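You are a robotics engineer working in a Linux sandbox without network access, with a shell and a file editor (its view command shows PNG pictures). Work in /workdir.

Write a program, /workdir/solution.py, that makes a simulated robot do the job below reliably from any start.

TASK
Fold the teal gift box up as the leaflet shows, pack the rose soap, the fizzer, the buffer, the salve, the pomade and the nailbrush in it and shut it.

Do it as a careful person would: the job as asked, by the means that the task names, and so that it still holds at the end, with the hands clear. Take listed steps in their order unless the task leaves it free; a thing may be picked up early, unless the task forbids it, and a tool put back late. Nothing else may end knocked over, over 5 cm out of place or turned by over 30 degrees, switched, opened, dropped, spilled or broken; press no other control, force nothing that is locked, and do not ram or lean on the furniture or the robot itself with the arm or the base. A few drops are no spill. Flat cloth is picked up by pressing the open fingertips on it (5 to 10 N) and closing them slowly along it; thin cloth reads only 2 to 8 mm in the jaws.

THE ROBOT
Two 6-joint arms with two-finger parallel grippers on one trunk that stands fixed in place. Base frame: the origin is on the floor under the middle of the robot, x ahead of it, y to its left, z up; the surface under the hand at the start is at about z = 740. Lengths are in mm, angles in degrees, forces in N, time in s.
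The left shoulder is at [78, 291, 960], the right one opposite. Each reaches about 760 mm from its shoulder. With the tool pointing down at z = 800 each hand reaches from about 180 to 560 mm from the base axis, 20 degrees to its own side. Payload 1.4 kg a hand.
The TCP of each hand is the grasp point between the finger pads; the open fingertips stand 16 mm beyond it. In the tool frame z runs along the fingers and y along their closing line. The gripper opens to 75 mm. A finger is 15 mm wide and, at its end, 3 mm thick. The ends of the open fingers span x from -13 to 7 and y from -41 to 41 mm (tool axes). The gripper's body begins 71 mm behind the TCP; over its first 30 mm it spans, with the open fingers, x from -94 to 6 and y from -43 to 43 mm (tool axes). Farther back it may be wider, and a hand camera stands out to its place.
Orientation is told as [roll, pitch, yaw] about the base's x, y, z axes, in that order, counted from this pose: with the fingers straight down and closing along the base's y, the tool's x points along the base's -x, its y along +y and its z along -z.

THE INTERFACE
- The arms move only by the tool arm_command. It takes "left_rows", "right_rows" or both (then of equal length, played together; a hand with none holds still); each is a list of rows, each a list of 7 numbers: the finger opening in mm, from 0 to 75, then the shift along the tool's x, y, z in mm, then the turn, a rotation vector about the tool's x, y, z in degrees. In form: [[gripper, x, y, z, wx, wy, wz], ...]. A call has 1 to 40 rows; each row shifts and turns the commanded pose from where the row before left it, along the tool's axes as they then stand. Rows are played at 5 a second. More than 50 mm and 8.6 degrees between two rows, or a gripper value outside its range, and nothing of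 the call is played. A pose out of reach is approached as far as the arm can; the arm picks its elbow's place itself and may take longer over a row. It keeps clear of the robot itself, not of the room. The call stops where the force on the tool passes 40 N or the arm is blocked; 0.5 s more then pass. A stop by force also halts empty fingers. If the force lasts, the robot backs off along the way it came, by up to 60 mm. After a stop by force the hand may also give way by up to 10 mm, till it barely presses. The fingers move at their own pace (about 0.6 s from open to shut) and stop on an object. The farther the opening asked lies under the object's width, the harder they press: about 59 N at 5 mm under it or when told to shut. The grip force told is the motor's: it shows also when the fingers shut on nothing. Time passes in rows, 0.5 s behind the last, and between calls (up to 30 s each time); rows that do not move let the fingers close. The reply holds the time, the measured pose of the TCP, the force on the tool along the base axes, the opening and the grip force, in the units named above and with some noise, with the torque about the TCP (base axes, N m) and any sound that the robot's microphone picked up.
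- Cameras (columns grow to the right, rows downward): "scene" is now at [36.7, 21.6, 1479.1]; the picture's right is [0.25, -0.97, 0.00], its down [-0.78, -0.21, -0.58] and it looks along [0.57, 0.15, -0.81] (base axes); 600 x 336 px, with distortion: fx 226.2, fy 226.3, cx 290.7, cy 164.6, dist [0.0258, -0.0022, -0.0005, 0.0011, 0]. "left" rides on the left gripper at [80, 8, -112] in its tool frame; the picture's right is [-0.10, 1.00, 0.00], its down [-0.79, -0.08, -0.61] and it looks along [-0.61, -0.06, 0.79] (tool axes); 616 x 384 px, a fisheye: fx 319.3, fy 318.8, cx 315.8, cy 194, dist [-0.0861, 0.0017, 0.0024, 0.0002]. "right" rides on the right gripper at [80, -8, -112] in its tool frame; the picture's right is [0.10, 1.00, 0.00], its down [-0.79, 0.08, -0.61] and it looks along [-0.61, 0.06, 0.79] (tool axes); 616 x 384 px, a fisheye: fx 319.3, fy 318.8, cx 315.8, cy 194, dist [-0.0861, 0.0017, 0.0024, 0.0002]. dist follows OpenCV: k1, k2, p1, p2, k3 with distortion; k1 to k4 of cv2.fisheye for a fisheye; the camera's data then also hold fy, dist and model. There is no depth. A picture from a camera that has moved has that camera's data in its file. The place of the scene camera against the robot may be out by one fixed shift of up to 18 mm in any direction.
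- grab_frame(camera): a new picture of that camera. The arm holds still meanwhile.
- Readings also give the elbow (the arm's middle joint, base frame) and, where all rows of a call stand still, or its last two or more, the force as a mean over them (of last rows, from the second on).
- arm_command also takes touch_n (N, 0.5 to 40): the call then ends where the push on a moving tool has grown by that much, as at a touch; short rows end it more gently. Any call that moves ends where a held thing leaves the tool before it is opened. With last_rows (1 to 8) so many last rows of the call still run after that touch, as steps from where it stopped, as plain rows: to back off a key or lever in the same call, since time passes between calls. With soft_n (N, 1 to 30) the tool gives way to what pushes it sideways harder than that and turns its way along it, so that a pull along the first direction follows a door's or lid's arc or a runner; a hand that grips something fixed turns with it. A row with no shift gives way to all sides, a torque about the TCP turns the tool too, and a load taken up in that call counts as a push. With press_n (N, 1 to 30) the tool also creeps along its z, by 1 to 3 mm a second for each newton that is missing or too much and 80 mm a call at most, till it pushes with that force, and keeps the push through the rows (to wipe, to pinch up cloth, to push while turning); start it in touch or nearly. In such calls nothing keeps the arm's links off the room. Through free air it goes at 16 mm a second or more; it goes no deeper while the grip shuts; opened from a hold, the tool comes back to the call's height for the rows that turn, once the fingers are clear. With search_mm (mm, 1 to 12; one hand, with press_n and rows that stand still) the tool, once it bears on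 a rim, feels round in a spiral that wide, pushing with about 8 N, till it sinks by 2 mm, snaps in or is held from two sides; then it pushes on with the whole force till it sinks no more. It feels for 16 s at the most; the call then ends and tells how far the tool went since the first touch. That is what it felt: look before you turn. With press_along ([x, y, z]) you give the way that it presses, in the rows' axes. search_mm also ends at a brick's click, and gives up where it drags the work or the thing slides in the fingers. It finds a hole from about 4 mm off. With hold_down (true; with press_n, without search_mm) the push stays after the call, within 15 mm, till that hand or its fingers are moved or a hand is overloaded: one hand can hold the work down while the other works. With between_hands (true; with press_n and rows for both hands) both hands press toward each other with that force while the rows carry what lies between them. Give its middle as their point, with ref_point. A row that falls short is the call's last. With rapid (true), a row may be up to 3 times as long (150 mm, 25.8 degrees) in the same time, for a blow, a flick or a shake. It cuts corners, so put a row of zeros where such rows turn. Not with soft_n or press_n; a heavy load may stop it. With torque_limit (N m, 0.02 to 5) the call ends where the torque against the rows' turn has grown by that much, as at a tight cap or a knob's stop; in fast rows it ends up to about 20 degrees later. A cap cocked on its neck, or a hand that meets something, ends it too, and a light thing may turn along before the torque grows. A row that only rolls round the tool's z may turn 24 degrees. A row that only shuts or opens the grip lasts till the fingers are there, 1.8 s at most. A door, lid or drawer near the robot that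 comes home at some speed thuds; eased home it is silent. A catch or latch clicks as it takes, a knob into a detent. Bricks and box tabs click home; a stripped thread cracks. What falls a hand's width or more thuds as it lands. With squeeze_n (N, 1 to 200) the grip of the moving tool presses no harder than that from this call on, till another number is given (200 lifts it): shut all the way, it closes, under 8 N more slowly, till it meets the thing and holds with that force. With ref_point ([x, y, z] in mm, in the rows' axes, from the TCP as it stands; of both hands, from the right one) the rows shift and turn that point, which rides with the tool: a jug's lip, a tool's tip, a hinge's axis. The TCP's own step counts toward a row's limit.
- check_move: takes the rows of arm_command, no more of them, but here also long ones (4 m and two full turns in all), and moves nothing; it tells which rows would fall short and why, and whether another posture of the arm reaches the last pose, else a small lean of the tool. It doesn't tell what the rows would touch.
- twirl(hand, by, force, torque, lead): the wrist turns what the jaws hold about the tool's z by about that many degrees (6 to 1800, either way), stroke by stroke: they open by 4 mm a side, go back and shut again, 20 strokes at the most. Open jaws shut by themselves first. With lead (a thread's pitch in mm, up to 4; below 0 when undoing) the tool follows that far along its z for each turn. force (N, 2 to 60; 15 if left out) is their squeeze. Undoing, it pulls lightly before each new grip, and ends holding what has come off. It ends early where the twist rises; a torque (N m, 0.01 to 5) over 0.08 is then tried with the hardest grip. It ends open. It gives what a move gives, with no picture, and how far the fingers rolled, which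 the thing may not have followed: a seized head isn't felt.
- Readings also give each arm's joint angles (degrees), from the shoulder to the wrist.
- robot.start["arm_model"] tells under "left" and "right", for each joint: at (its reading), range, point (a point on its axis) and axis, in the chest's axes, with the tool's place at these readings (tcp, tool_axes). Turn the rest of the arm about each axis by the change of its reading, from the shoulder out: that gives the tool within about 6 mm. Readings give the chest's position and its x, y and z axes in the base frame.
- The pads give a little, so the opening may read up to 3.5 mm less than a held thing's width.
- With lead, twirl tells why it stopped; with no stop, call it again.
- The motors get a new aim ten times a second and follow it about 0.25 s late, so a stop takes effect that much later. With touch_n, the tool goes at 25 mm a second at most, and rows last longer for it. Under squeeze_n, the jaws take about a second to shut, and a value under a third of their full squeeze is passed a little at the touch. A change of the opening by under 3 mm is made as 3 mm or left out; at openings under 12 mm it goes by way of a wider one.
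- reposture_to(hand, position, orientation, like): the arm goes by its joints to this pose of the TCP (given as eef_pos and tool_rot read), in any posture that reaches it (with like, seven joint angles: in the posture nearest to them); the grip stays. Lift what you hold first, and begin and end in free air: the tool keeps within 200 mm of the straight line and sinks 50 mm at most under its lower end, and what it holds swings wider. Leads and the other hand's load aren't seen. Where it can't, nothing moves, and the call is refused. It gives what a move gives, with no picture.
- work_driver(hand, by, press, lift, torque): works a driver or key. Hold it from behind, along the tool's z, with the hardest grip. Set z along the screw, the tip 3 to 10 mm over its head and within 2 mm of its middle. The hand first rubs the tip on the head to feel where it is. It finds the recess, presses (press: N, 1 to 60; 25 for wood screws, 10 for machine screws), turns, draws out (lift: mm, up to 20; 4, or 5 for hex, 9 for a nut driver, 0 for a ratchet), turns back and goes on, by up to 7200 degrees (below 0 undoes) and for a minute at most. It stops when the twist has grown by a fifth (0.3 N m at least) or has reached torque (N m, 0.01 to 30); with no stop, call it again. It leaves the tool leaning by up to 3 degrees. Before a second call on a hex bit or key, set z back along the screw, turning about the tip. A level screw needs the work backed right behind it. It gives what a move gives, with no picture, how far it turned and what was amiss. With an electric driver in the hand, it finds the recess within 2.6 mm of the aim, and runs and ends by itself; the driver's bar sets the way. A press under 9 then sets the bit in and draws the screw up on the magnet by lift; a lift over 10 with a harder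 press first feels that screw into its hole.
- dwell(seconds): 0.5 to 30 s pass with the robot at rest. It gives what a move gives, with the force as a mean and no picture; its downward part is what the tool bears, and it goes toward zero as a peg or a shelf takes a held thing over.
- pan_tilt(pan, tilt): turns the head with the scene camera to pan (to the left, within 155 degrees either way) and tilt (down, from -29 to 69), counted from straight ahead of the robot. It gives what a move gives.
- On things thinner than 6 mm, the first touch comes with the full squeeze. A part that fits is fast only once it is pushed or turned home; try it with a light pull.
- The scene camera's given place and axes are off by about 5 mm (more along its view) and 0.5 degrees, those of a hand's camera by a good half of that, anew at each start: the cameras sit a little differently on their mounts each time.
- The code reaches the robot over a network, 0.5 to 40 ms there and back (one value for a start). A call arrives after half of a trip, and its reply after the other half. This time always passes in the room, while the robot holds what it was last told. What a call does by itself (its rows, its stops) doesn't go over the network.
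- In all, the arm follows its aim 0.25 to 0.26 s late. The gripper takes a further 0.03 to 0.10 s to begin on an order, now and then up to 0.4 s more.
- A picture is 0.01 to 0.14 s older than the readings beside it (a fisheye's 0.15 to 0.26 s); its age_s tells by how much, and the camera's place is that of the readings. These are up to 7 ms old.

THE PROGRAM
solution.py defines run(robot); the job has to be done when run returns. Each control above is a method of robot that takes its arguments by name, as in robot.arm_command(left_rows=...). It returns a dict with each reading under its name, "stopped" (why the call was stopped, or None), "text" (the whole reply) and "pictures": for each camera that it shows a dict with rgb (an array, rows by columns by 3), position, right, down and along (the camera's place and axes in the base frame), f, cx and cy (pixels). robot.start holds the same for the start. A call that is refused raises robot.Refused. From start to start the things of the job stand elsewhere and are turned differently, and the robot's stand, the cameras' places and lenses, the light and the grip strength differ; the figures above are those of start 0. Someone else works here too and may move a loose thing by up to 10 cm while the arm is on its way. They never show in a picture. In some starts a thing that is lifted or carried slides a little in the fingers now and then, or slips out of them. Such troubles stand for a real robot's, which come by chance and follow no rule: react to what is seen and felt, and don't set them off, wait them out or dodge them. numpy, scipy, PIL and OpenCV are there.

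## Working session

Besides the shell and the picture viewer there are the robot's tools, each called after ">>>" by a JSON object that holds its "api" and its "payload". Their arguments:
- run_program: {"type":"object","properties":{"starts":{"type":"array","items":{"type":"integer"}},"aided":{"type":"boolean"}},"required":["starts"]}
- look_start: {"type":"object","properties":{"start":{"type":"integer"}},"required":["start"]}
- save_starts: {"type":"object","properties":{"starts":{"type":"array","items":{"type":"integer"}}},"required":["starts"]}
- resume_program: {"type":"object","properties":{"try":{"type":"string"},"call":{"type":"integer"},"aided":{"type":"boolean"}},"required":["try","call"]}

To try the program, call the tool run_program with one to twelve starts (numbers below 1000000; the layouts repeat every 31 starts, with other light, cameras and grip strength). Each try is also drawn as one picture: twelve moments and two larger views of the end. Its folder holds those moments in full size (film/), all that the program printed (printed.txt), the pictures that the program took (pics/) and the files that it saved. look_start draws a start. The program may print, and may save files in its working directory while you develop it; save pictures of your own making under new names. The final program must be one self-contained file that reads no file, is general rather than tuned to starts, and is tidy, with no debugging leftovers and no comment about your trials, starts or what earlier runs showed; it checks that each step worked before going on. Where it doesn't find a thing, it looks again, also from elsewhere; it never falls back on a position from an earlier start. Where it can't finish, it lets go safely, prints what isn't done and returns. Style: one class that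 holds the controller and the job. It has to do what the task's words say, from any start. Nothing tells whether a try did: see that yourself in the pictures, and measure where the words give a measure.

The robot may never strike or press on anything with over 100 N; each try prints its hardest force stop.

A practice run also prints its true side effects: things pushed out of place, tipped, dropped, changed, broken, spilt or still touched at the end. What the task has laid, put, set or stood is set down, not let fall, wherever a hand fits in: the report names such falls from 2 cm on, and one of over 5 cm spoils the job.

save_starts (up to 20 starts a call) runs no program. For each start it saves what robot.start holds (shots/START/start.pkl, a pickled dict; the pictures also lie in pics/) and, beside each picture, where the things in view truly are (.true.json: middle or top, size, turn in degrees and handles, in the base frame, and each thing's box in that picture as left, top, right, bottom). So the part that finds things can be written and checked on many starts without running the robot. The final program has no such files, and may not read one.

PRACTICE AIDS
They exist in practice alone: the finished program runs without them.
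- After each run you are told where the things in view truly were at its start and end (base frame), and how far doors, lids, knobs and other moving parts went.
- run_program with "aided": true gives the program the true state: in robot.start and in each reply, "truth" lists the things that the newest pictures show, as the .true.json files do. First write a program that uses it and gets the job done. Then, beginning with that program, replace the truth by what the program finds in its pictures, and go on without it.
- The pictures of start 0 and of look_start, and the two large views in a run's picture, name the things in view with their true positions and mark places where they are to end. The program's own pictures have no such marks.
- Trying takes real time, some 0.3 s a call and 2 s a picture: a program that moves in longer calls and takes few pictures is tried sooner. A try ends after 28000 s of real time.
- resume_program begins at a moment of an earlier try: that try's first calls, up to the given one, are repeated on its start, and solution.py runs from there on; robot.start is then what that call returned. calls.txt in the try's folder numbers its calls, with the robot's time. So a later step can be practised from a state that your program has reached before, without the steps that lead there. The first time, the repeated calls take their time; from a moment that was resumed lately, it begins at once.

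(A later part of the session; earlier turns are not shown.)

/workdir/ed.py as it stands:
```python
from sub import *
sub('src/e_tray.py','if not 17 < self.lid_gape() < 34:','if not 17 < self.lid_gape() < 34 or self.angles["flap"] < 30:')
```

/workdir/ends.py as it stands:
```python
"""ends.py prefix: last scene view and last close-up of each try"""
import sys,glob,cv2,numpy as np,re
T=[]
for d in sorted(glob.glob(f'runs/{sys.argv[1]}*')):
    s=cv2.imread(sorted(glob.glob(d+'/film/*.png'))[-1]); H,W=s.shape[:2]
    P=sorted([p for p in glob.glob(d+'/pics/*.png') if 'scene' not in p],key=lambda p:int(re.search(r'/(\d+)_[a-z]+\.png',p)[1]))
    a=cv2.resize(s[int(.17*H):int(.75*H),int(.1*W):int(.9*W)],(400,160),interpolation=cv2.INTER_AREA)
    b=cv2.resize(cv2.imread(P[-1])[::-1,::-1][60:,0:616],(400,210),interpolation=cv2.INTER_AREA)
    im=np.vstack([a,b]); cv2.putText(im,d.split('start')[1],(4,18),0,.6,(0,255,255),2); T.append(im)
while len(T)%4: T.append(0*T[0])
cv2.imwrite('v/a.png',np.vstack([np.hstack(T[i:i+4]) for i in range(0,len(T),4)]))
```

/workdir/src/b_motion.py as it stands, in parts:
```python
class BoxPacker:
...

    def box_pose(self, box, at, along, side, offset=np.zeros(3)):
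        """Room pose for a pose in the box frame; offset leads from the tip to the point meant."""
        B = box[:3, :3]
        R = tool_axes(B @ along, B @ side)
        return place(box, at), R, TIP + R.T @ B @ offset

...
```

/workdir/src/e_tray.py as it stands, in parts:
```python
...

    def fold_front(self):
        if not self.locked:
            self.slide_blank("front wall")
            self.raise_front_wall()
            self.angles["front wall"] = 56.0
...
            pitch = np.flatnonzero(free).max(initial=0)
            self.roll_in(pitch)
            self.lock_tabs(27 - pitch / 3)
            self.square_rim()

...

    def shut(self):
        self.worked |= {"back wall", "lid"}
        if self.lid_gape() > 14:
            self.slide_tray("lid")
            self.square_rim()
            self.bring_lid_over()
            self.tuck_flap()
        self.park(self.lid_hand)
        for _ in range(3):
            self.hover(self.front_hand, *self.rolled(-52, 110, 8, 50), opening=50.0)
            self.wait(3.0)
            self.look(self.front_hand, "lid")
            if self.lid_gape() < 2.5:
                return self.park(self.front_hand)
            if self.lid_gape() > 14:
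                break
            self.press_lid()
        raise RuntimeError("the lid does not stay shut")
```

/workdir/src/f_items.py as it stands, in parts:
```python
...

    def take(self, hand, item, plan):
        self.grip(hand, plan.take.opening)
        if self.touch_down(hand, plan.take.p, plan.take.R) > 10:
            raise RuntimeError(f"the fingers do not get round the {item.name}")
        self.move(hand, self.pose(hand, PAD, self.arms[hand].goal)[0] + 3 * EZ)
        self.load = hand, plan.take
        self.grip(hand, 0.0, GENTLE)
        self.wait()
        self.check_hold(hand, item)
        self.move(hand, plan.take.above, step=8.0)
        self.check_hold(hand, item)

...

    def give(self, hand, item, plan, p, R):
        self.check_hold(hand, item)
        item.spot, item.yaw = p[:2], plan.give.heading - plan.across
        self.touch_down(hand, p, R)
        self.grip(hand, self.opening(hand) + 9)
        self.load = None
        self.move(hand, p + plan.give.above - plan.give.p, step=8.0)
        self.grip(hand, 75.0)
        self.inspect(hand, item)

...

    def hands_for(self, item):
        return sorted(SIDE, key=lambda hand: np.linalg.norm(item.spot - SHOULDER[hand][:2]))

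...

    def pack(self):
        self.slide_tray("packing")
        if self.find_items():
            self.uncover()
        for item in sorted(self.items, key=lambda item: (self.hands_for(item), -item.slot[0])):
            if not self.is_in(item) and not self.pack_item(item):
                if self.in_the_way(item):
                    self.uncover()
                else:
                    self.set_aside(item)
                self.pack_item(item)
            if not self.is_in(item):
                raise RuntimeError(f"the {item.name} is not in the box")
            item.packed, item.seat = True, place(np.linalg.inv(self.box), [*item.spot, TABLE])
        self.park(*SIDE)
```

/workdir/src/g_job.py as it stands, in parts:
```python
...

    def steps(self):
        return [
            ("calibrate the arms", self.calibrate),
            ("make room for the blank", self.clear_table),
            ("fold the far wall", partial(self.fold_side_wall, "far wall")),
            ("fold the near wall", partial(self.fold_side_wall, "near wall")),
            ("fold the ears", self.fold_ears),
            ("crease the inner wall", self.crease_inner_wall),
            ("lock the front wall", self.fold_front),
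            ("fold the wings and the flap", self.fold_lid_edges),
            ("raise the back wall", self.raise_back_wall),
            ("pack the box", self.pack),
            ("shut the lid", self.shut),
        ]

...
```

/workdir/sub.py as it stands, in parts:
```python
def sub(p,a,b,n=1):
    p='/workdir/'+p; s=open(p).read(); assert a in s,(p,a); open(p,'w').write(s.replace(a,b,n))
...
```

View /workdir/v/a.png

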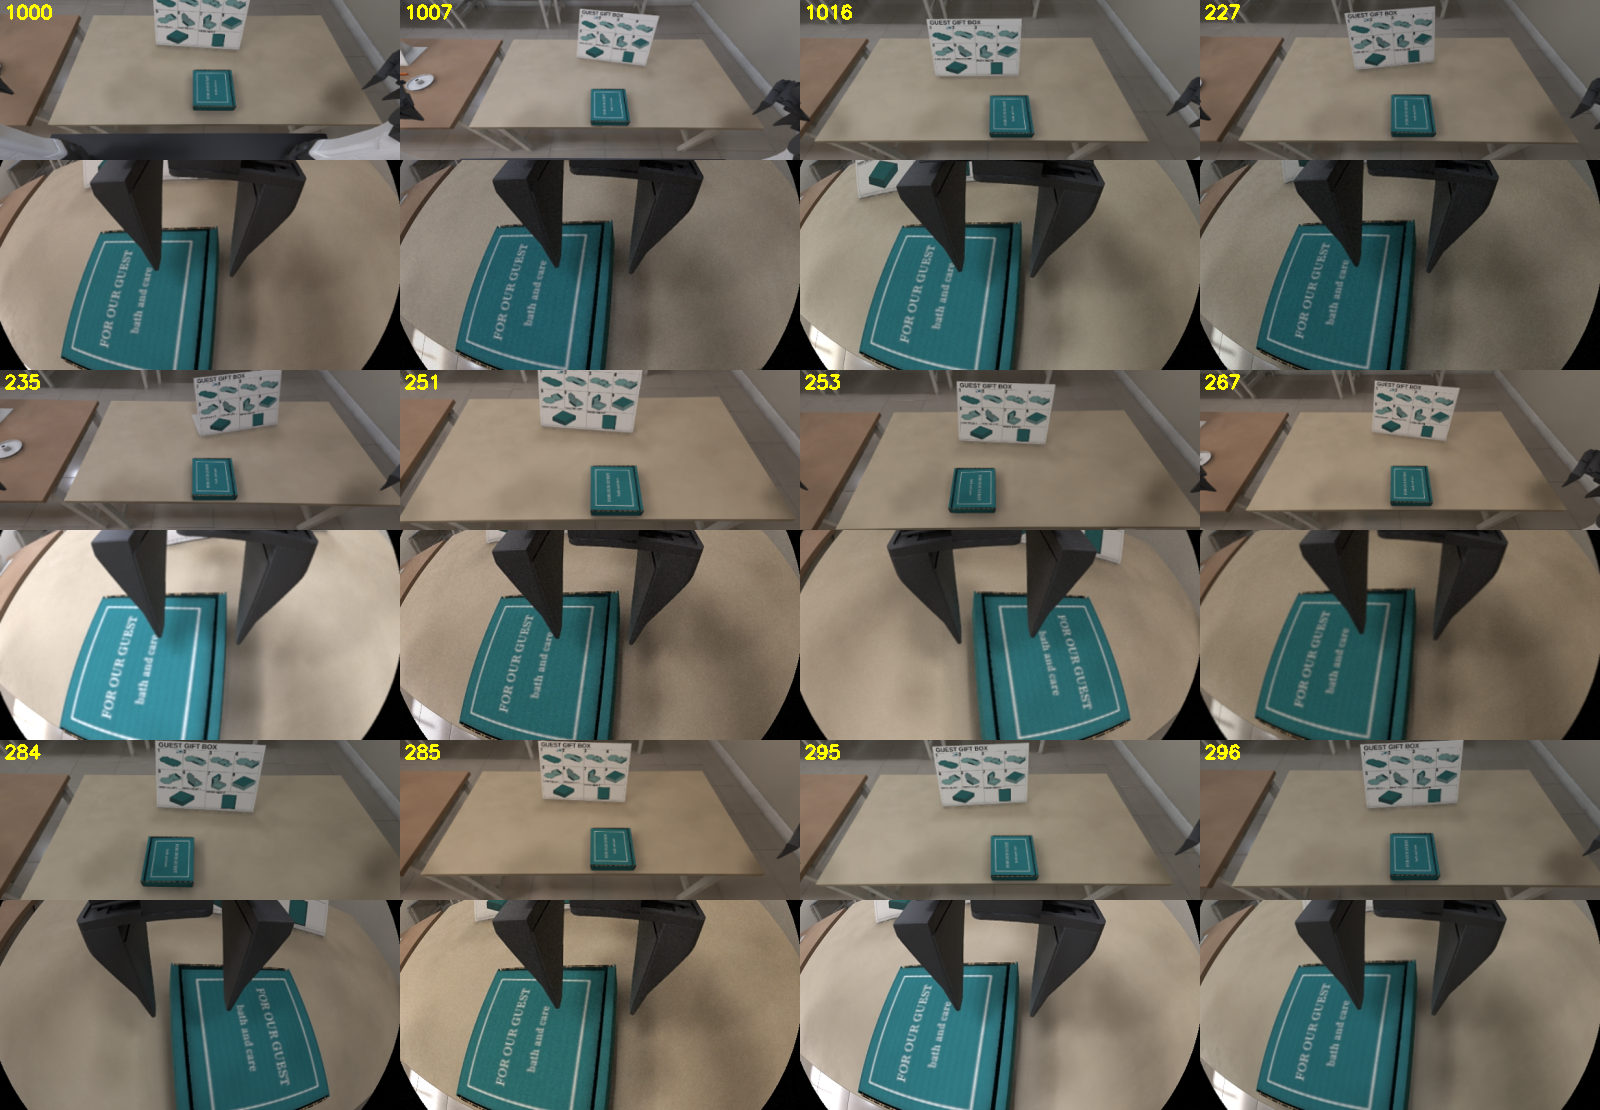

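```bash
cd /workdir && for a in "1000 699 6" "251 376 5" "267 281 5"; do set -- $a; echo "--- $a"; grep -B$3 "MISHAP $2" runs/100_start$1/trace.txt | grep -v "^Could not\|^$" | sed 's/the force on the tool passed its limit//; s/(the readings[^[]*//' | cut -c1-330; done; echo; grep -B22 "MISHAP 1211" runs/100_start1000/trace.txt | grep " r at\|look" | cut -c1-100; sed -n '/def pinch/,/def fold_side_wall/p' src/d_fold.py
```

```text
--- 1000 699 6
 . 684 grip r at -2 -79 30 e -2 -1 -2 F 0 -0 2 g30/30 f0 
 . 685 leave_tray r at 1 -79 90 e 1 -1 1 F 0 -0 2 g30/30 f0 
 look 690 l q0.98 near wing~-5(0) 
[2 g39 f11 e-4 4 -3 ][15 g39 f9 e-4 6 -3 ][30 g38 f10 e-4 7 -3 ][45 g36 f11 e-5 7 -2 ]  !! 699 stops so far: 1, the hardest at 45 N | stopped in row 7 (left hand):  at 45 N 
[58 g34 f0 e0 0 0 ]Could not lid_edges: stopped in row 7 (left hand):  at 45 N 
 MISHAP 699 stopped in row 7 (left hand):  at 45 N [('fold', 1316), ('pinch', 1257), ('pry', 1279), ('heed', 748)]
--- 251 376 5
[2 g50 f12 e-1 -2 1 ][15 g50 f10 e-2 -2 1 ][30 g36 f0 e-2 -2 -2 ] look 360 r q1.00 near wall~4(0) 
[2 g52 f15 e-0 -2 1 ][15 g51 f10 e-1 -2 1 ][30 g46 f9 e-4 -3 -0 ][45 g44 f11 e-6 -2 2 ][50 g44 f10 e-5 -2 2 ] look 372 r q0.98 near wall~30(0) 
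  !! 376 stops so far: 1, the hardest at 40 N | stopped (right hand):  at 40 N 
 MISHAP 376 stopped (right hand):  at 40 N [('pinch', 1257), ('pry', 1276), ('wait', 793), ('heed', 748)]
--- 267 281 5
[2 g52 f14 e1 -1 4 ][15 g51 f10 e-1 -2 2 ][30 g34 f0 e-5 -4 -2 ] look 262 r q1.00 far wall~9(0) 
[2 g46 f17 e0 1 3 ][15 g46 f18 e-1 -0 2 ][30 g45 f13 e-1 -1 2 ][45 g45 f12 e-2 -3 -2 ][58 g44 f11 e-1 -3 -1 ] look 277 r q0.99 far wall~30(0) 
  !! 281 stops so far: 1, the hardest at 40 N | stopped in row 1 (right hand):  at 40 N 
 MISHAP 281 stopped in row 1 (right hand):  at 40 N (the reading [('fold', 1316), ('pinch', 1257), ('pry', 1275), ('heed', 748)]

 . 1198 tuck_flap r at 1 -68 81 e 2 -2 1 F -0 7 -3 g29/29 f3 
 . 1199 tuck_flap r at 1 -68 80 e 2 2 19 F 1 11 -9 g29/29 f1 
 . 1200 tuck_flap r at 1 -68 82 e 2 -2 1 F -1 8 -4 g29/29 f2 
 . 1201 tuck_flap r at 2 -68 80 e 2 2 20 F 1 11 -9 g29/29 f1 
 . 1202 tuck_flap r at 2 -68 81 e 2 -2 1 F -0 9 -4 g30/29 f3 
 . 1203 tuck_flap r at 1 -68 80 e 2 1 20 F 1 12 -9 g29/29 f1 
 . 1204 tuck_flap r at 1 -68 81 e 1 -2 1 F -0 9 -5 g30/29 f3 
 . 1205 tuck_flap r at 1 -68 79 e 1 1 18 F 1 13 -8 g29/29 f2 
 . 1206 tuck_flap r at 1 -68 80 e 1 -2 0 F -0 10 -5 g30/29 f3 
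 . 1207 tuck_flap r at 1 -68 79 e 2 1 18 F 1 14 -9 g29/29 f2 
 . 1208 tuck_flap r at 1 -68 80 e 1 -2 -0 F -0 11 -4 g30/29 f4 
 . 1209 tuck_flap r at 2 -68 79 e 2 1 18 F 1 14 -9 g29/29 f2 
 . 1210 tuck_flap r at 2 -68 81 e 2 -2 -0 F -0 11 -4 g30/29 f4 
 . 1211 tuck_flap r at 1 -68 79 e 2 1 17 F 1 15 -8 g29/29 f2 
    def pinch_pose(plan, roll, gap, height=0.0, back=None):
        """One fingertip stands back from a crease; the other is rolled up about it."""
        outward, tilt = plan.panel.outward, plan.twist * max(roll - 10, 0)
        across = outward * cos(roll) + EZ * sin(roll)
        along = (outward * sin(roll) - EZ * cos(roll)) * cos(tilt) + plan.side * sin(tilt)
        height += CARD / 2 + 2 * sin(roll) + 4 * abs(sin(tilt))
        anchor = plan.spot - (back or plan.back) * outward + height * EZ
        return anchor, along, plan.side, -across * gap / 2

    @staticmethod
    def pinch_gap(plan, roll, angle):
        """The opening at which such a pinch holds its panel at an angle."""
        ahead = angle - roll
        if ahead < 90:
            return plan.back * cos(roll) + plan.panel.length * cos(ahead) + CARD / 2 * sin(ahead)
        return (CARD / 2 + plan.back * sin(angle) + CARD * cos(angle)) / sin(ahead)

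    def elbow_room(self, hand, name, plan):
        """How far the opened hand stays from the other raised panels at the end of a pinch."""
        q = self.solve(hand, *self.box_pose(self.box, *self.pinch_pose(plan, plan.roll, 35)))
        if q is None:
            return -99.0
        spheres = arm_spheres(hand, q, self.arms[hand].cal, 35)
        card = card_points(panel_frames(self.box, self.angles))
        others = EDGES.carried[EDGES.owners, CREASES.index(name)] == 0
        card = card[others & (card[:, 2] > TABLE + 10), None]
        return (np.linalg.norm(spheres[:, :3] - card, axis=2) - spheres[:, 3]).min(initial=10.0)

    def pinches(self, hand, name, goal, skew):
        """The pinches within reach along a crease, with the hand askew to it by some degrees."""
        panel, angle = PANELS[name], max(self.angles[name], 0.0)
        tangent = np.cross(EZ, panel.outward)
        for shift, way, twist in product(range(-36, 37, 18), (1, -1), (0, -0.5, 0.5)):
            for roll in range(58 if angle < LOW else 46, 9, -4):
                plan = SimpleNamespace(panel=panel, angle=angle, twist=twist, roll=roll)
                plan.side = turn(skew * EZ) @ tangent * way
                plan.spot = panel.crease + shift * tangent
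                plan.back, plan.goal, plan.limit = 5.0, roll + angle, goal
                if angle >= LOW:
                    back = (panel.length - 12) * sin(goal - roll) / sin(roll)
                    plan.back, plan.goal = min(back, 48.0, 68 - panel.length * cos(angle)), goal
                poses = [ABOVE, (-6, 70, 8), (10, 70, 15), (roll, 70)]
                poses.append((roll, self.pinch_gap(plan, roll, plan.goal)))
                worst = min(self.margin(hand, *self.pinch_pose(plan, *pose)) for pose in poses)
                if worst > 2:
                    room = self.elbow_room(hand, name, plan)
                    plan.merit = roll + room + 0.1 * min(worst, 20)
                    plan.merit -= 0.02 * abs(shift) + 6 * abs(twist)
                    yield plan
                    if room > 8 or roll <= 46:
                        break

    def plan_pinch(self, hand, name, goal, liked):
        """The pinch in which the hand can roll farthest, rather with its camera on a liked side."""
        for skew in (0, 4, -4, 9, -9):
            plans = list(self.pinches(hand, name, goal, skew))
            if plans:
                return max(plans, key=lambda plan: plan.merit + 5 * plan.side @ liked)
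        self.nudge = np.clip(self.nudge + 14 * SIDE[hand], -42, 42)
        raise RuntimeError(f"the {name} is out of reach")

    def pinch(self, hand, plan):
        """Pin the card at a crease with one finger and fold the panel up with the other.

        Gives the angle that the panel was folded to.
        """
        pose, gap_at = partial(self.pinch_pose, plan), partial(self.pinch_gap, plan)
        width = gap_at(0, plan.angle)
        gap = min(75.0, width + 10)
        level, above = -np.degrees(plan.dip / gap), 8 + plan.panel.length * sin(plan.angle)
        self.add_reach(hand, *pose(level, gap, above), opening=gap, step=10.0)
        self.reach(hand, *pose(level, gap, 7), step=10.0)
        self.settle(hand, 2.5)
        self.add_reach(hand, *pose(level, gap), push=-4.0 * EZ, step=1.2)
        self.reach(hand, *pose(level, gap), push=-20.0 * EZ, step=6.0)
        roll = self.pry(hand, plan) if plan.angle < LOW else self.bend_over(hand, plan, level)
        held = self.opening(hand)
        reached = min(np.arange(roll, 180.0), key=lambda angle: abs(gap_at(roll, angle) - held - 4))
        self.add_line(hand, push=-11.0 * EZ)
        for gap in np.linspace(held, 70, 8)[1:]:
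            self.add_reach(hand, *pose(roll, gap), opening=gap, push=-5.0 * EZ * (gap < 70))
        self.add_reach(hand, *pose(max(roll - 10, 10), 70, 15))
        self.reach(hand, *pose(*ABOVE), opening=75.0)
        return 0.0 if plan.angle < 15 and held < width - 16 else reached

    def pry(self, hand, plan):
        """Take a low panel between its crease and its edge, and roll it up."""
        pose = partial(self.pinch_pose, plan)
        if plan.squeeze > 15:
            plan.back = 0.0  # so hard a squeeze draws the pinning fingertip into the crease
        width = self.pinch_gap(plan, 0, plan.angle)
        least = self.pinch_gap(plan, plan.roll, plan.limit) - 2 if plan.angle >= 15 else 0.0
        asked, level = np.clip(least, width - 20, width - 8), -np.degrees(plan.dip / (width - 2))
        self.reach(hand, *pose(level, width - 2), opening=asked, squeeze=plan.squeeze)
        self.wait()
        for roll in np.minimum([2, 15, 30, 45, 60], plan.roll):
            squeeze = min(plan.squeeze, 15.0)
            self.reach(hand, *pose(roll, self.opening(hand) + 2), step=4.5, squeeze=squeeze)
            lost = plan.angle < 15 and self.opening(hand) < width - 15
            if roll == plan.roll or lost:
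                return roll

    def bend_over(self, hand, plan, level):
        """Close the fingers while rolling, so that the outer one pushes a raised panel over."""
        closing = 8.0
        for roll in np.minimum([level, 3, 8, 14, 21, 28, 35, 42] + [50] * 6, plan.roll):
            gap = self.opening(hand)
            angle = plan.goal if roll == plan.roll else min(plan.goal, roll + 78)
            asked = max(gap - closing - 10, self.pinch_gap(plan, roll, angle) - 4)
            pose = self.pinch_pose(plan, roll, max(gap - closing, asked) + 2)
            self.reach(hand, *pose, opening=asked, push=-20.0 * EZ, step=4.0, squeeze=13.0)
            closing = np.clip(gap - self.opening(hand), 0, 8)
            wedged = np.hypot(*self.reading[hand + "_force"][:2]) > 12
            if roll == plan.roll and (closing < 1 or wedged):
                break
        return roll

    def fold(self, hand, name, rest, limit, slack=4):
        """Fold a panel over, at most to limit, until it stays within slack of the angle rest."""
        side, misses, station = EZ, 0, self.box[:3, 3]
        for _ in range(12):
            angle = self.angles[name]
            goal = min(limit if angle > 50 else 125, 18 + rest / self.set_share)
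            plan = self.plan_pinch(hand, name, goal, side)
            if side @ plan.side < 0.5:
                side = plan.side
                self.hover(hand, *self.pinch_pose(plan, *ABOVE), opening=75.0)
                self.look(hand, name)
                continue
            if angle > rest - slack:
                break
            if np.linalg.norm(self.box[:3, 3] - station) > 45:
                raise RuntimeError("the box has slid away")
            plan.dip, plan.squeeze = PRIES[misses % len(PRIES)] if angle < 8 else (1.6, 24.0)
            reached = self.pinch(hand, plan)
            self.angles[name] = max(angle, (reached - 18) * self.set_share)
            self.look(hand, name)
            if reached > goal - 6 and angle >= LOW:
                self.set_share = float(np.clip(self.angles[name] / (goal - 18), 0.5, 0.9))
            misses += self.angles[name] < angle + 3
            if self.angles[name] > rest - slack or goal == limit < reached + 8:
                break
        if self.angles[name] < rest - 20:
            raise RuntimeError(f"the {name} does not stay up")

    def fold_side_wall(self, name):
```

```bash
cd /workdir && python3 - <<'EOF'
import ast,re,collections
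src=open('solution.py').read(); t=ast.parse(src)
words=collections.Counter(re.findall(r'[A-Za-z_]\w*',src))
defs=[n.name for n in ast.walk(t) if isinstance(n,(ast.FunctionDef,ast.ClassDef))]
consts=[x.id for n in t.body if isinstance(n,ast.Assign) for tg in n.targets for x in ast.walk(tg) if isinstance(x,ast.Name)]
print('unused',[d for d in defs+consts if words[d]<2])
for f in ast.walk(t):
    if isinstance(f,ast.FunctionDef):
        st={x.id for x in ast.walk(f) if isinstance(x,ast.Name) and isinstance(x.ctx,ast.Store)}|{a.arg for a in f.args.args}
        ld={x.id for x in ast.walk(f) if isinstance(x,ast.Name) and isinstance(x.ctx,ast.Load)}
        if st-ld-{'_'}: print(f.name,st-ld-{'_'})
print([n.name for n in t.body if isinstance(n,ast.ClassDef)], 'prints',src.count('print('),'open(',len(re.findall(r'\bopen\(',src)),'truth' in src)
print('no docstring:',[f.name for f in ast.walk(t) if isinstance(f,ast.FunctionDef) and not ast.get_docstring(f) and f.end_lineno-f.lineno>7])
print(re.findall(r'.*\b(?:trial|start \d|starts|layout|debug|TODO|earlier run)\b.*',src))
EOF
sed -n '/def viewpoints/,$p' src/c_sight.py; sed -n '1,/def pinch_pose/p' src/d_fold.py
```

```text
unused ['__init__']
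box_pose {'self'}
hands_for {'self'}
['BoxPacker'] prints 3 open( 0 False
no docstring: ['panel', '__init__', 'fold_front', 'shut', 'take', 'give', 'pack', 'steps', 'plan']
[]
    def viewpoints(self, hand, count):
        """Well spread postures from which a hand's camera sees much of the flat blank."""
        random = np.random.default_rng(1)
        postures = []
        for _ in range(1500):
            heading = turn(EZ * (random.uniform(-115, 115) - 30 * SIDE[hand]))
            R = turn([*random.uniform(-32, 32, 2), 0]) @ heading @ tool_axes(-EZ, -EX)
            target = place(self.box, [random.uniform(-70, 70), random.uniform(-110, 250), 0])
            eye = target - R @ [-0.4, 0.0, 0.92] * random.uniform(190, 300)
            tip = eye - R @ [80.0, 0.0, -128.0]
            q = self.solve(hand, tip, R)
            if tip[2] > TABLE + 55 and tip[1] * SIDE[hand] > -120 and joint_margin(q) > 5:
                x, room = self.spheres(hand, q)[:-12, 0], self.headroom(hand, q, 55.0, EDGES.points)
                if x.max() < 530 and x.min() > 150 and room > 0:
                    postures.append((eye[2], q))
        postures = np.array([q for _, q in sorted(postures, key=lambda entry: -entry[0])])
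        chosen = list(postures[:1])
        while len(chosen) < min(count, len(postures)):
            apart = np.linalg.norm((postures[:, None] - chosen) * [1, 1, 1, 1, 1.5, 0.7], axis=2)
            chosen.append(postures[apart.min(1).argmax()])
        return chosen[:1] + sorted(chosen[1:], key=lambda q: q[5] * -np.sign(chosen[0][5]))

    def calibrate_arm(self, hand):
        """Learn the arm's and its camera's errors from pictures of the flat blank."""
        arm = self.arms[hand]
        spread = np.r_[25, 25, 15, 4, 4, 4, [0.1] * len(CREASES)]
        sightings = []

        def misfit(cal):
            errors = [(cal - CAL_MEAN) / CAL_SPREAD]
            for view, tip, box, weight in sightings:
                moved = frame(view.axes, view.eye) @ np.linalg.inv(self.camera_frame(view, cal))
                D = moved @ self.box @ np.linalg.inv(box)
                errors.append(weight @ np.r_[place(D, tip) - tip, turn_vector(D[:3, :3])])
            return np.concatenate(errors)

        for q in self.viewpoints(hand, 12):
            self.add_swing(hand, q, opening=0.0)
            self.play()
            view, tip = self.snap(hand), self.pose(hand)[0]
            fit = fit_box(view, self.box, self.angles, tip, spread, (50, 40, 25, 12, 6, 3, 3))
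            if fit.quality > 0.65:
                seen = np.linalg.inv(fit.information[:6, :6] + np.diag(spread[:6] ** -2))
                doubt = seen + np.diag([0.4] * 3 + [0.08] * 3) ** 2
                sightings.append((view, tip, fit.box, np.linalg.cholesky(np.linalg.inv(doubt)).T))
                arm.cal = least_squares(misfit, arm.cal, loss="soft_l1", f_scale=2, max_nfev=8).x
        self.park(hand)
        return len(sightings) >= 8 and np.median(abs(misfit(arm.cal))) < 1.8

    def calibrate(self):
        """Find the flat blank and calibrate both arms on it."""
        self.find_box(range(0, 360, 10))
        self.box[:3, 0] *= np.sign(self.box[0, 0])
        self.lid_hand = "left" if self.box[1, 1] > 0 else "right"
        self.front_hand = OTHER[self.lid_hand]
        for hand in SIDE:
            for _ in range(3):
                before = self.box
                calibrated = self.calibrate_arm(hand)
                self.find_box()
                if calibrated and abs((self.box - before) * [200, 200, 0, 1]).max() < 2.5:
                    break
            else:
                raise RuntimeError(f"the {hand} arm cannot be calibrated")

    # ----------------------------------------------------------------- folding

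    def slant(self, hand, *spots):
        """Finger and camera directions, in the box frame, for work at some spots.

        The tool leans toward its shoulder, no more than it must.
        """
        out = place(self.box, np.mean(spots, 0)) - SHOULDER[hand]
        out = self.box[:3, :3].T @ unit(out * [1, 1, 0])
        slants = [(out * sin(lean) - EZ * cos(lean), -out) for lean in range(0, 45, 4)]
        spots = [spot + z * EZ for spot in spots for z in (0, 70)]
        return max(slants, key=lambda s: min(18, *(self.margin(hand, spot, *s) for spot in spots)))

    def hold(self, hand, spot, force, slant=None):
        """Press the box to the table with a fingertip."""
        spot = np.array([*spot, CARD])
        slant = slant or self.slant(hand, spot)
        self.hover(hand, spot + 75 * EZ, *slant, opening=0.0)
        self.look(hand)
        self.add_reach(hand, spot + 5 * EZ, *slant, step=10.0)
        self.reach(hand, spot, *slant, push=-force * EZ, step=2.0)

    def withdraw(self, *hands):
        for hand in hands:
            self.lift(hand)
        self.park(*hands)

    def station(self, name):
        """Where the box is within reach for a part of the work, with as much of it on the table
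        as that allows."""
        (least, most, y), mirror = STATIONS[name], SIDE[self.lid_hand]
        x = max(np.clip(self.table.edge + 112, least, most), self.table.edge + 48)
        return frame(np.diag([1.0, mirror, 1.0]), [x, y * mirror + self.nudge, TABLE])

    def slide_blank(self, station):
        """Slide the blank to a station, with a fingertip of each hand pressed on it."""
        spots = {self.front_hand: CARD * EZ - 25 * EY, self.lid_hand: CARD * EZ + 190 * EY}
        goal = self.station(station)
        for _ in range(6):
            self.find_box()
            start = self.box
            ways = {hand: place(goal, spot) - place(start, spot) for hand, spot in spots.items()}
            far = max(np.linalg.norm(way) for way in ways.values())
            if far < 12:
                return
            slants = {}
            for hand, spot in spots.items():
                slants[hand] = self.slant(hand, spot, spot + 1.2 * ways[hand] @ start[:3, :3])
                self.hover(hand, spot + 70 * EZ, *slants[hand], opening=0.0)
            for hand, spot in spots.items():
                self.look(hand)
                self.reach(hand, spot + 4 * EZ, *slants[hand], step=10.0)
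            for hand, spot in spots.items():
                self.add_reach(hand, spot, *slants[hand], push=-7 * EZ, step=1.6)
            self.play()
            twist = turn_vector(goal[:3, :3] @ start[:3, :3].T)
            for hand, spot in spots.items():
                first = self.pose(hand, q=self.arms[hand].goal)[0] - place(start, spot)
                pull = 4 * ways[hand] / max(np.linalg.norm(ways[hand]), 15)
                self.add_line(hand, push=pull * 0.99 - 7 * EZ)
                for t in np.linspace(0, 1.15 + 7 / far, int(far / 8) + 3)[1:]:
                    middle = start[:3, 3] * (1 - t) + goal[:3, 3] * t
                    box = frame(turn(twist * t) @ start[:3, :3], middle)
                    self.add_line(hand, place(box, spot) + first)
            self.play()
            for hand in spots:
                self.add_line(hand, self.pose(hand)[0] + 3 * EZ, push=np.zeros(3))
            self.play()
            for hand in spots:
                self.lift(hand)
            self.box = goal
        raise RuntimeError("the blank does not slide into place")

    @staticmethod
    def pinch_pose(plan, roll, gap, height=0.0, back=None):
```

```bash
cd /workdir && cat > /tmp/ed4.py <<'EOF'
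from sub import sub
def doc(f,head,text): sub('src/'+f,head+'\n',head+'\n        """'+text+'"""\n')
doc('e_tray.py','    def fold_front(self):','Raise the front wall, roll it over the ears and lock its tabs in the floor.')
doc('e_tray.py','    def shut(self):','Bring the lid over, tuck its flap in, and see that it stays down with the hands off.')
doc('f_items.py','    def take(self, hand, item, plan):','Grip an item gently and lift it.')
doc('f_items.py','    def give(self, hand, item, plan, p, R):','Lower an item until it rests, let go and see where it lies.')
doc('f_items.py','    def pack(self):','Put the items into the tray, each hand filling its far slots first.')
doc('g_job.py','    def steps(self):','The job in the order of the leaflet.')
sub('src/b_motion.py','    def box_pose(self, box,','    @staticmethod\n    def box_pose(box,')
sub('src/f_items.py','    def hands_for(self, item):','    @staticmethod\n    def hands_for(item):')
EOF
PYTHONPATH=. python3 /tmp/ed4.py; sed -n '/def fold_front/,/def take_tray/p' src/e_tray.py | head -30; python3 build.py && N=0 W=0 python3 mock.py 20 | grep -E "FAIL|calls" | cut -c1-300
```

```text
    def fold_front(self):
        """Raise the front wall, roll it over the ears and lock its tabs in the floor."""
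        if not self.locked:
            self.slide_blank("front wall")
            self.raise_front_wall()
            self.angles["front wall"] = 56.0
            poses = [self.rolled(-58, 13, 0, 31, ASIDE, pitch) for pitch in range(13)]
            free = [self.margin(self.front_hand, *pose) > 9 for pose in poses]
            pitch = np.flatnonzero(free).max(initial=0)
            self.roll_in(pitch)
            self.lock_tabs(27 - pitch / 3)
            self.square_rim()

    def square_rim(self):
        """Press the rim flat: the tabs hold it with some play, which handling the tray uses up."""
        hand = self.front_hand
        slant = -EZ, turn(-40 * EZ) @ -EX
        self.hover(hand, [0, -78, 80], *slant, opening=0.0)
        self.look(hand)
        self.reach(hand, [0, -77.5, 60], *slant, step=6.0)
        self.settle(hand)
        self.add_reach(hand, [0, -77.5, 50], *slant, step=1.5)
        self.move(hand, push=-5 * EZ, step=1.5)
        for force in (15, 22, 27, 30):
            self.move(hand, push=-force * EZ, step=3.0)
            if abs(self.in_box(hand)[1] + 77.5) > 4:
                break
        self.lift(hand, 80)

    def take_tray(self, station, height):
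calls 602 time 1187 warnings 20
```

>>> {"api": "run_program", "payload": {"starts": [311,312,314,317,321,330,331,332,333,336,340,319], "aided": false}}

```text
start 311: the program ran to its end; ended at 2087 s after 1083 calls; force stops 0; side effects: none; picture: runs/101_start311/film.png
truly, at the start (base frame, mm): teal gift box middle [440.0, -109.0, 741.0], turned 22.0 degrees; rose soap middle [479.0, -383.0, 750.0], turned -119.0 degrees; teal gift box inside top [439.0, -108.0, 743.0], turned 22.0 degrees; fizzer middle [624.0, -328.0, 750.0], turned -133.0 degrees; buffer middle [427.0, 433.0, 750.0], turned 53.0 degrees; salve middle [380.0, -403.0, 749.0], turned -34.0 degrees; pomade middle [630.0, 305.0, 749.0], turned -141.0 degrees; nailbrush middle [409.0, 315.0, 750.0], turned -110.0 degrees; teal gift box left side middle [327.0, -154.0, 741.0], turned to 0.0 degrees (shut 90.0, open 0.0); teal gift box left back ear middle [288.0, -55.0, 741.0], turned to 0.0 degrees (shut 90.0, open 0.0); teal gift box left front ear middle [367.0, -254.0, 741.0], turned to -0.0 degrees (shut 90.0, open 0.0); teal gift box back wall middle [401.0, -11.0, 741.0], turned to -0.0 degrees (shut 90.0, open 0.0); teal gift box front wall middle [479.0, -208.0, 741.0], turned to -0.0 degrees (shut 90.0, open 0.0); teal gift box left lid wing middle [259.0, 46.0, 741.0], turned to 0.0 degrees (shut 90.0, open 0.0); teal gift box wall top middle [489.0, -234.0, 741.0], turned to -0.0 degrees (shut 90.0, open 0.0); teal gift box inner wall middle [499.0, -260.0, 741.0], turned to -0.0 degrees (shut 90.0, open 0.0)
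truly, at the end (base frame, mm): teal gift box middle [396.0, -92.0, 741.0], turned 0.0 degrees; teal gift box inside top [396.0, -90.0, 743.0], turned 0.0 degrees; buffer middle [451.0, -64.0, 753.0], turned -90.0 degrees; pomade middle [395.0, -57.0, 752.0], turned 69.0 degrees; nailbrush middle [340.0, -62.0, 753.0], turned 91.0 degrees; teal gift box left front ear middle [329.0, -170.0, 766.0], turned to 89.6 degrees (shut 90.0, open 0.0); teal gift box wall top middle [396.0, -170.0, 791.0], turned to 88.4 degrees (shut 90.0, open 0.0); teal gift box front wall middle [396.0, -173.0, 766.0], turned to 89.4 degrees (shut 90.0, open 0.0); teal gift box inner wall middle [396.0, -166.0, 767.0], turned to 90.7 degrees (shut 90.0, open 0.0); teal gift box lid flap middle [396.0, -162.0, 765.0], turned to 85.3 degrees (shut 90.0, open 0.0)
truly, parts that move: teal gift box left side turns from 90 (shut) to 0 (open) degrees: 0 at the start, 0 to 138.6 on the way, 89.2 at the end; teal gift box left back ear turns from 90 (shut) to 0 (open) degrees: 0 at the start, -8.5 to 172 on the way, 89.6 at the end; teal gift box left front ear turns from 90 (shut) to 0 (open) degrees: -0 at the start, -8.5 to 142.4 on the way, 89.6 at the end; teal gift box back wall turns from 90 (shut) to 0 (open) degrees: -0 at the start, -0.8 to 90.6 on the way, 87.6 at the end; teal gift box front wall turns from 90 (shut) to 0 (open) degrees: -0 at the start, -0.7 to 92 on the way, 89.4 at the end; teal gift box left lid wing turns from 90 (shut) to 0 (open) degrees: 0 at the start, 0 to 160.5 on the way, 91.3 at the end; teal gift box wall top turns from 90 (shut) to 0 (open) degrees: -0 at the start, -0.3 to 89.9 on the way, 88.4 at the end; teal gift box inner wall turns from 90 (shut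) to 0 (open) degrees: -0 at the start, -0 to 126.4 on the way, 90.7 at the end
DONE

start 312: the program ran to its end; ended at 2651 s after 1417 calls; force stops 0; side effects: none; picture: runs/101_start312/film.png
truly, at the start (base frame, mm): teal gift box middle [447.0, -156.0, 741.0], turned 22.0 degrees; rose soap middle [428.0, -426.0, 750.0], turned 95.0 degrees; teal gift box inside top [446.0, -154.0, 743.0], turned 22.0 degrees; fizzer middle [527.0, -429.0, 750.0], turned -99.0 degrees; buffer middle [571.0, 340.0, 750.0], turned 3.0 degrees; salve middle [697.0, -213.0, 749.0], turned -26.0 degrees; pomade middle [540.0, 148.0, 749.0], turned -155.0 degrees; nailbrush middle [330.0, 322.0, 750.0], turned -87.0 degrees; teal gift box left side middle [334.0, -200.0, 741.0], turned to 0.0 degrees (shut 90.0, open 0.0); teal gift box left front ear middle [373.0, -300.0, 741.0], turned to -0.0 degrees (shut 90.0, open 0.0); teal gift box left back ear middle [295.0, -102.0, 741.0], turned to 0.0 degrees (shut 90.0, open 0.0); teal gift box front wall middle [486.0, -255.0, 741.0], turned to -0.0 degrees (shut 90.0, open 0.0); teal gift box back wall middle [407.0, -57.0, 741.0], turned to -0.0 degrees (shut 90.0, open 0.0); teal gift box wall top middle [496.0, -281.0, 741.0], turned to -0.0 degrees (shut 90.0, open 0.0); teal gift box inner wall middle [506.0, -306.0, 741.0], turned to -0.0 degrees (shut 90.0, open 0.0); teal gift box left lid wing middle [266.0, -1.0, 741.0], turned to 0.0 degrees (shut 90.0, open 0.0)
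truly, at the end (base frame, mm): teal gift box middle [397.0, -79.0, 741.0], turned 0.0 degrees; teal gift box inside top [397.0, -78.0, 743.0], turned 0.0 degrees; buffer middle [450.0, -51.0, 753.0], turned -90.0 degrees; pomade middle [395.0, -49.0, 752.0], turned 117.0 degrees; nailbrush middle [339.0, -51.0, 753.0], turned 90.0 degrees; teal gift box left front ear middle [329.0, -158.0, 766.0], turned to 89.6 degrees (shut 90.0, open 0.0); teal gift box wall top middle [397.0, -158.0, 791.0], turned to 88.7 degrees (shut 90.0, open 0.0); teal gift box front wall middle [397.0, -161.0, 766.0], turned to 89.4 degrees (shut 90.0, open 0.0); teal gift box inner wall middle [397.0, -154.0, 767.0], turned to 90.5 degrees (shut 90.0, open 0.0)
truly, parts that move: teal gift box left side turns from 90 (shut) to 0 (open) degrees: 0 at the start, 0 to 139 on the way, 89.3 at the end; teal gift box left front ear turns from 90 (shut) to 0 (open) degrees: -0 at the start, -8.4 to 145.1 on the way, 89.6 at the end; teal gift box left back ear turns from 90 (shut) to 0 (open) degrees: 0 at the start, -8.4 to 172 on the way, 89.5 at the end; teal gift box front wall turns from 90 (shut) to 0 (open) degrees: -0 at the start, -0.4 to 93 on the way, 89.4 at the end; teal gift box back wall turns from 90 (shut) to 0 (open) degrees: -0 at the start, -1.2 to 90.6 on the way, 87.6 at the end; teal gift box wall top turns from 90 (shut) to 0 (open) degrees: -0 at the start, -0.2 to 90.2 on the way, 88.7 at the end; teal gift box inner wall turns from 90 (shut) to 0 (open) degrees: -0 at the start, -0 to 125.7 on the way, 90.5 at the end; teal gift box left lid wing turns from 90 (shut) to 0 (open) degrees: 0 at the start, 0 to 158.8 on the way, 91.2 at the end
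DONE 148 inspect: the pomade is not where ; 1237 tuck_flap: the flap does not go in; 1320 tuck_flap: the flap does not go in; 1332 shut: the lid does not stay sh

start 314: the program ran to its end; ended at 2040 s after 1050 calls; force stops 1, the hardest at 40 N; side effects: none; picture: runs/101_start314/film.png
truly, at the start (base frame, mm): teal gift box middle [370.0, -33.0, 741.0], turned 6.0 degrees; rose soap middle [366.0, -306.0, 750.0], turned 145.0 degrees; teal gift box inside top [370.0, -31.0, 743.0], turned 6.0 degrees; fizzer middle [271.0, -266.0, 750.0], turned 46.0 degrees; buffer middle [625.0, 332.0, 750.0], turned -147.0 degrees; salve middle [535.0, -290.0, 749.0], turned 146.0 degrees; pomade middle [495.0, 450.0, 749.0], turned -69.0 degrees; nailbrush middle [412.0, 462.0, 750.0], turned 131.0 degrees; teal gift box left front ear middle [261.0, -152.0, 741.0], turned to -0.0 degrees (shut 90.0, open 0.0); teal gift box front wall middle [381.0, -139.0, 741.0], turned to -0.0 degrees (shut 90.0, open 0.0); teal gift box wall top middle [384.0, -166.0, 741.0], turned to -0.0 degrees (shut 90.0, open 0.0); teal gift box inner wall middle [387.0, -194.0, 741.0], turned to -0.0 degrees (shut 90.0, open 0.0); teal gift box left side middle [249.0, -46.0, 741.0], turned to 0.0 degrees (shut 90.0, open 0.0); teal gift box right front ear middle [501.0, -127.0, 741.0], turned to -0.0 degrees (shut 90.0, open 0.0); teal gift box left back ear middle [238.0, 60.0, 741.0], turned to 0.0 degrees (shut 90.0, open 0.0); teal gift box back wall middle [359.0, 73.0, 741.0], turned to -0.0 degrees (shut 90.0, open 0.0)
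truly, at the end (base frame, mm): teal gift box middle [382.0, -86.0, 741.0], turned 0.0 degrees; teal gift box inside top [382.0, -84.0, 743.0], turned 0.0 degrees; buffer middle [436.0, -59.0, 753.0], turned 91.0 degrees; pomade middle [379.0, -52.0, 752.0], turned 112.0 degrees; nailbrush middle [324.0, -58.0, 753.0], turned 90.0 degrees; teal gift box left front ear middle [315.0, -165.0, 766.0], turned to 89.6 degrees (shut 90.0, open 0.0); teal gift box wall top middle [382.0, -164.0, 791.0], turned to 88.2 degrees (shut 90.0, open 0.0); teal gift box front wall middle [382.0, -168.0, 766.0], turned to 89.4 degrees (shut 90.0, open 0.0); teal gift box inner wall middle [382.0, -161.0, 767.0], turned to 91.0 degrees (shut 90.0, open 0.0); teal gift box lid flap middle [382.0, -156.0, 767.0], turned to 85.9 degrees (shut 90.0, open 0.0)
truly, parts that move: teal gift box left front ear turns from 90 (shut) to 0 (open) degrees: -0 at the start, -11.4 to 144.3 on the way, 89.6 at the end; teal gift box front wall turns from 90 (shut) to 0 (open) degrees: -0 at the start, -0.6 to 91.8 on the way, 89.4 at the end; teal gift box wall top turns from 90 (shut) to 0 (open) degrees: -0 at the start, -0.7 to 89.5 on the way, 88.2 at the end; teal gift box inner wall turns from 90 (shut) to 0 (open) degrees: -0 at the start, -0 to 127.1 on the way, 91 at the end; teal gift box left side turns from 90 (shut) to 0 (open) degrees: 0 at the start, 0 to 139.3 on the way, 89.2 at the end; teal gift box right front ear turns from 90 (shut) to 0 (open) degrees: -0 at the start, -20.8 to 145.5 on the way, 89.6 at the end; teal gift box left back ear turns from 90 (shut) to 0 (open) degrees: 0 at the start, -11.7 to 172 on the way, 89.5 at the end; teal gift box back wall turns from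 90 (shut) to 0 (open) degrees: -0 at the start, -0.9 to 90.6 on the way, 87.5 at the end
DONE 316 heed: force at 40 N (the readi

start 317: the program ran to its end; ended at 2158 s after 1135 calls; force stops 0; side effects: none; picture: runs/101_start317/film.png
truly, at the start (base frame, mm): teal gift box middle [453.0, -171.0, 741.0], turned 4.0 degrees; rose soap middle [469.0, -539.0, 750.0], turned -176.0 degrees; teal gift box inside top [453.0, -169.0, 743.0], turned 4.0 degrees; fizzer middle [365.0, -419.0, 750.0], turned 22.0 degrees; buffer middle [492.0, 322.0, 750.0], turned 159.0 degrees; salve middle [614.0, -381.0, 749.0], turned 98.0 degrees; pomade middle [570.0, 241.0, 749.0], turned 159.0 degrees; nailbrush middle [403.0, 222.0, 750.0], turned -142.0 degrees; teal gift box left front ear middle [339.0, -286.0, 741.0], turned to -0.0 degrees (shut 90.0, open 0.0); teal gift box lid flap middle [433.0, 132.0, 741.0], turned to 0.0 degrees (shut 90.0, open 0.0); teal gift box inner wall middle [464.0, -332.0, 741.0], turned to -0.0 degrees (shut 90.0, open 0.0); teal gift box wall top middle [462.0, -305.0, 741.0], turned to -0.0 degrees (shut 90.0, open 0.0); teal gift box front wall middle [460.0, -277.0, 741.0], turned to -0.0 degrees (shut 90.0, open 0.0)
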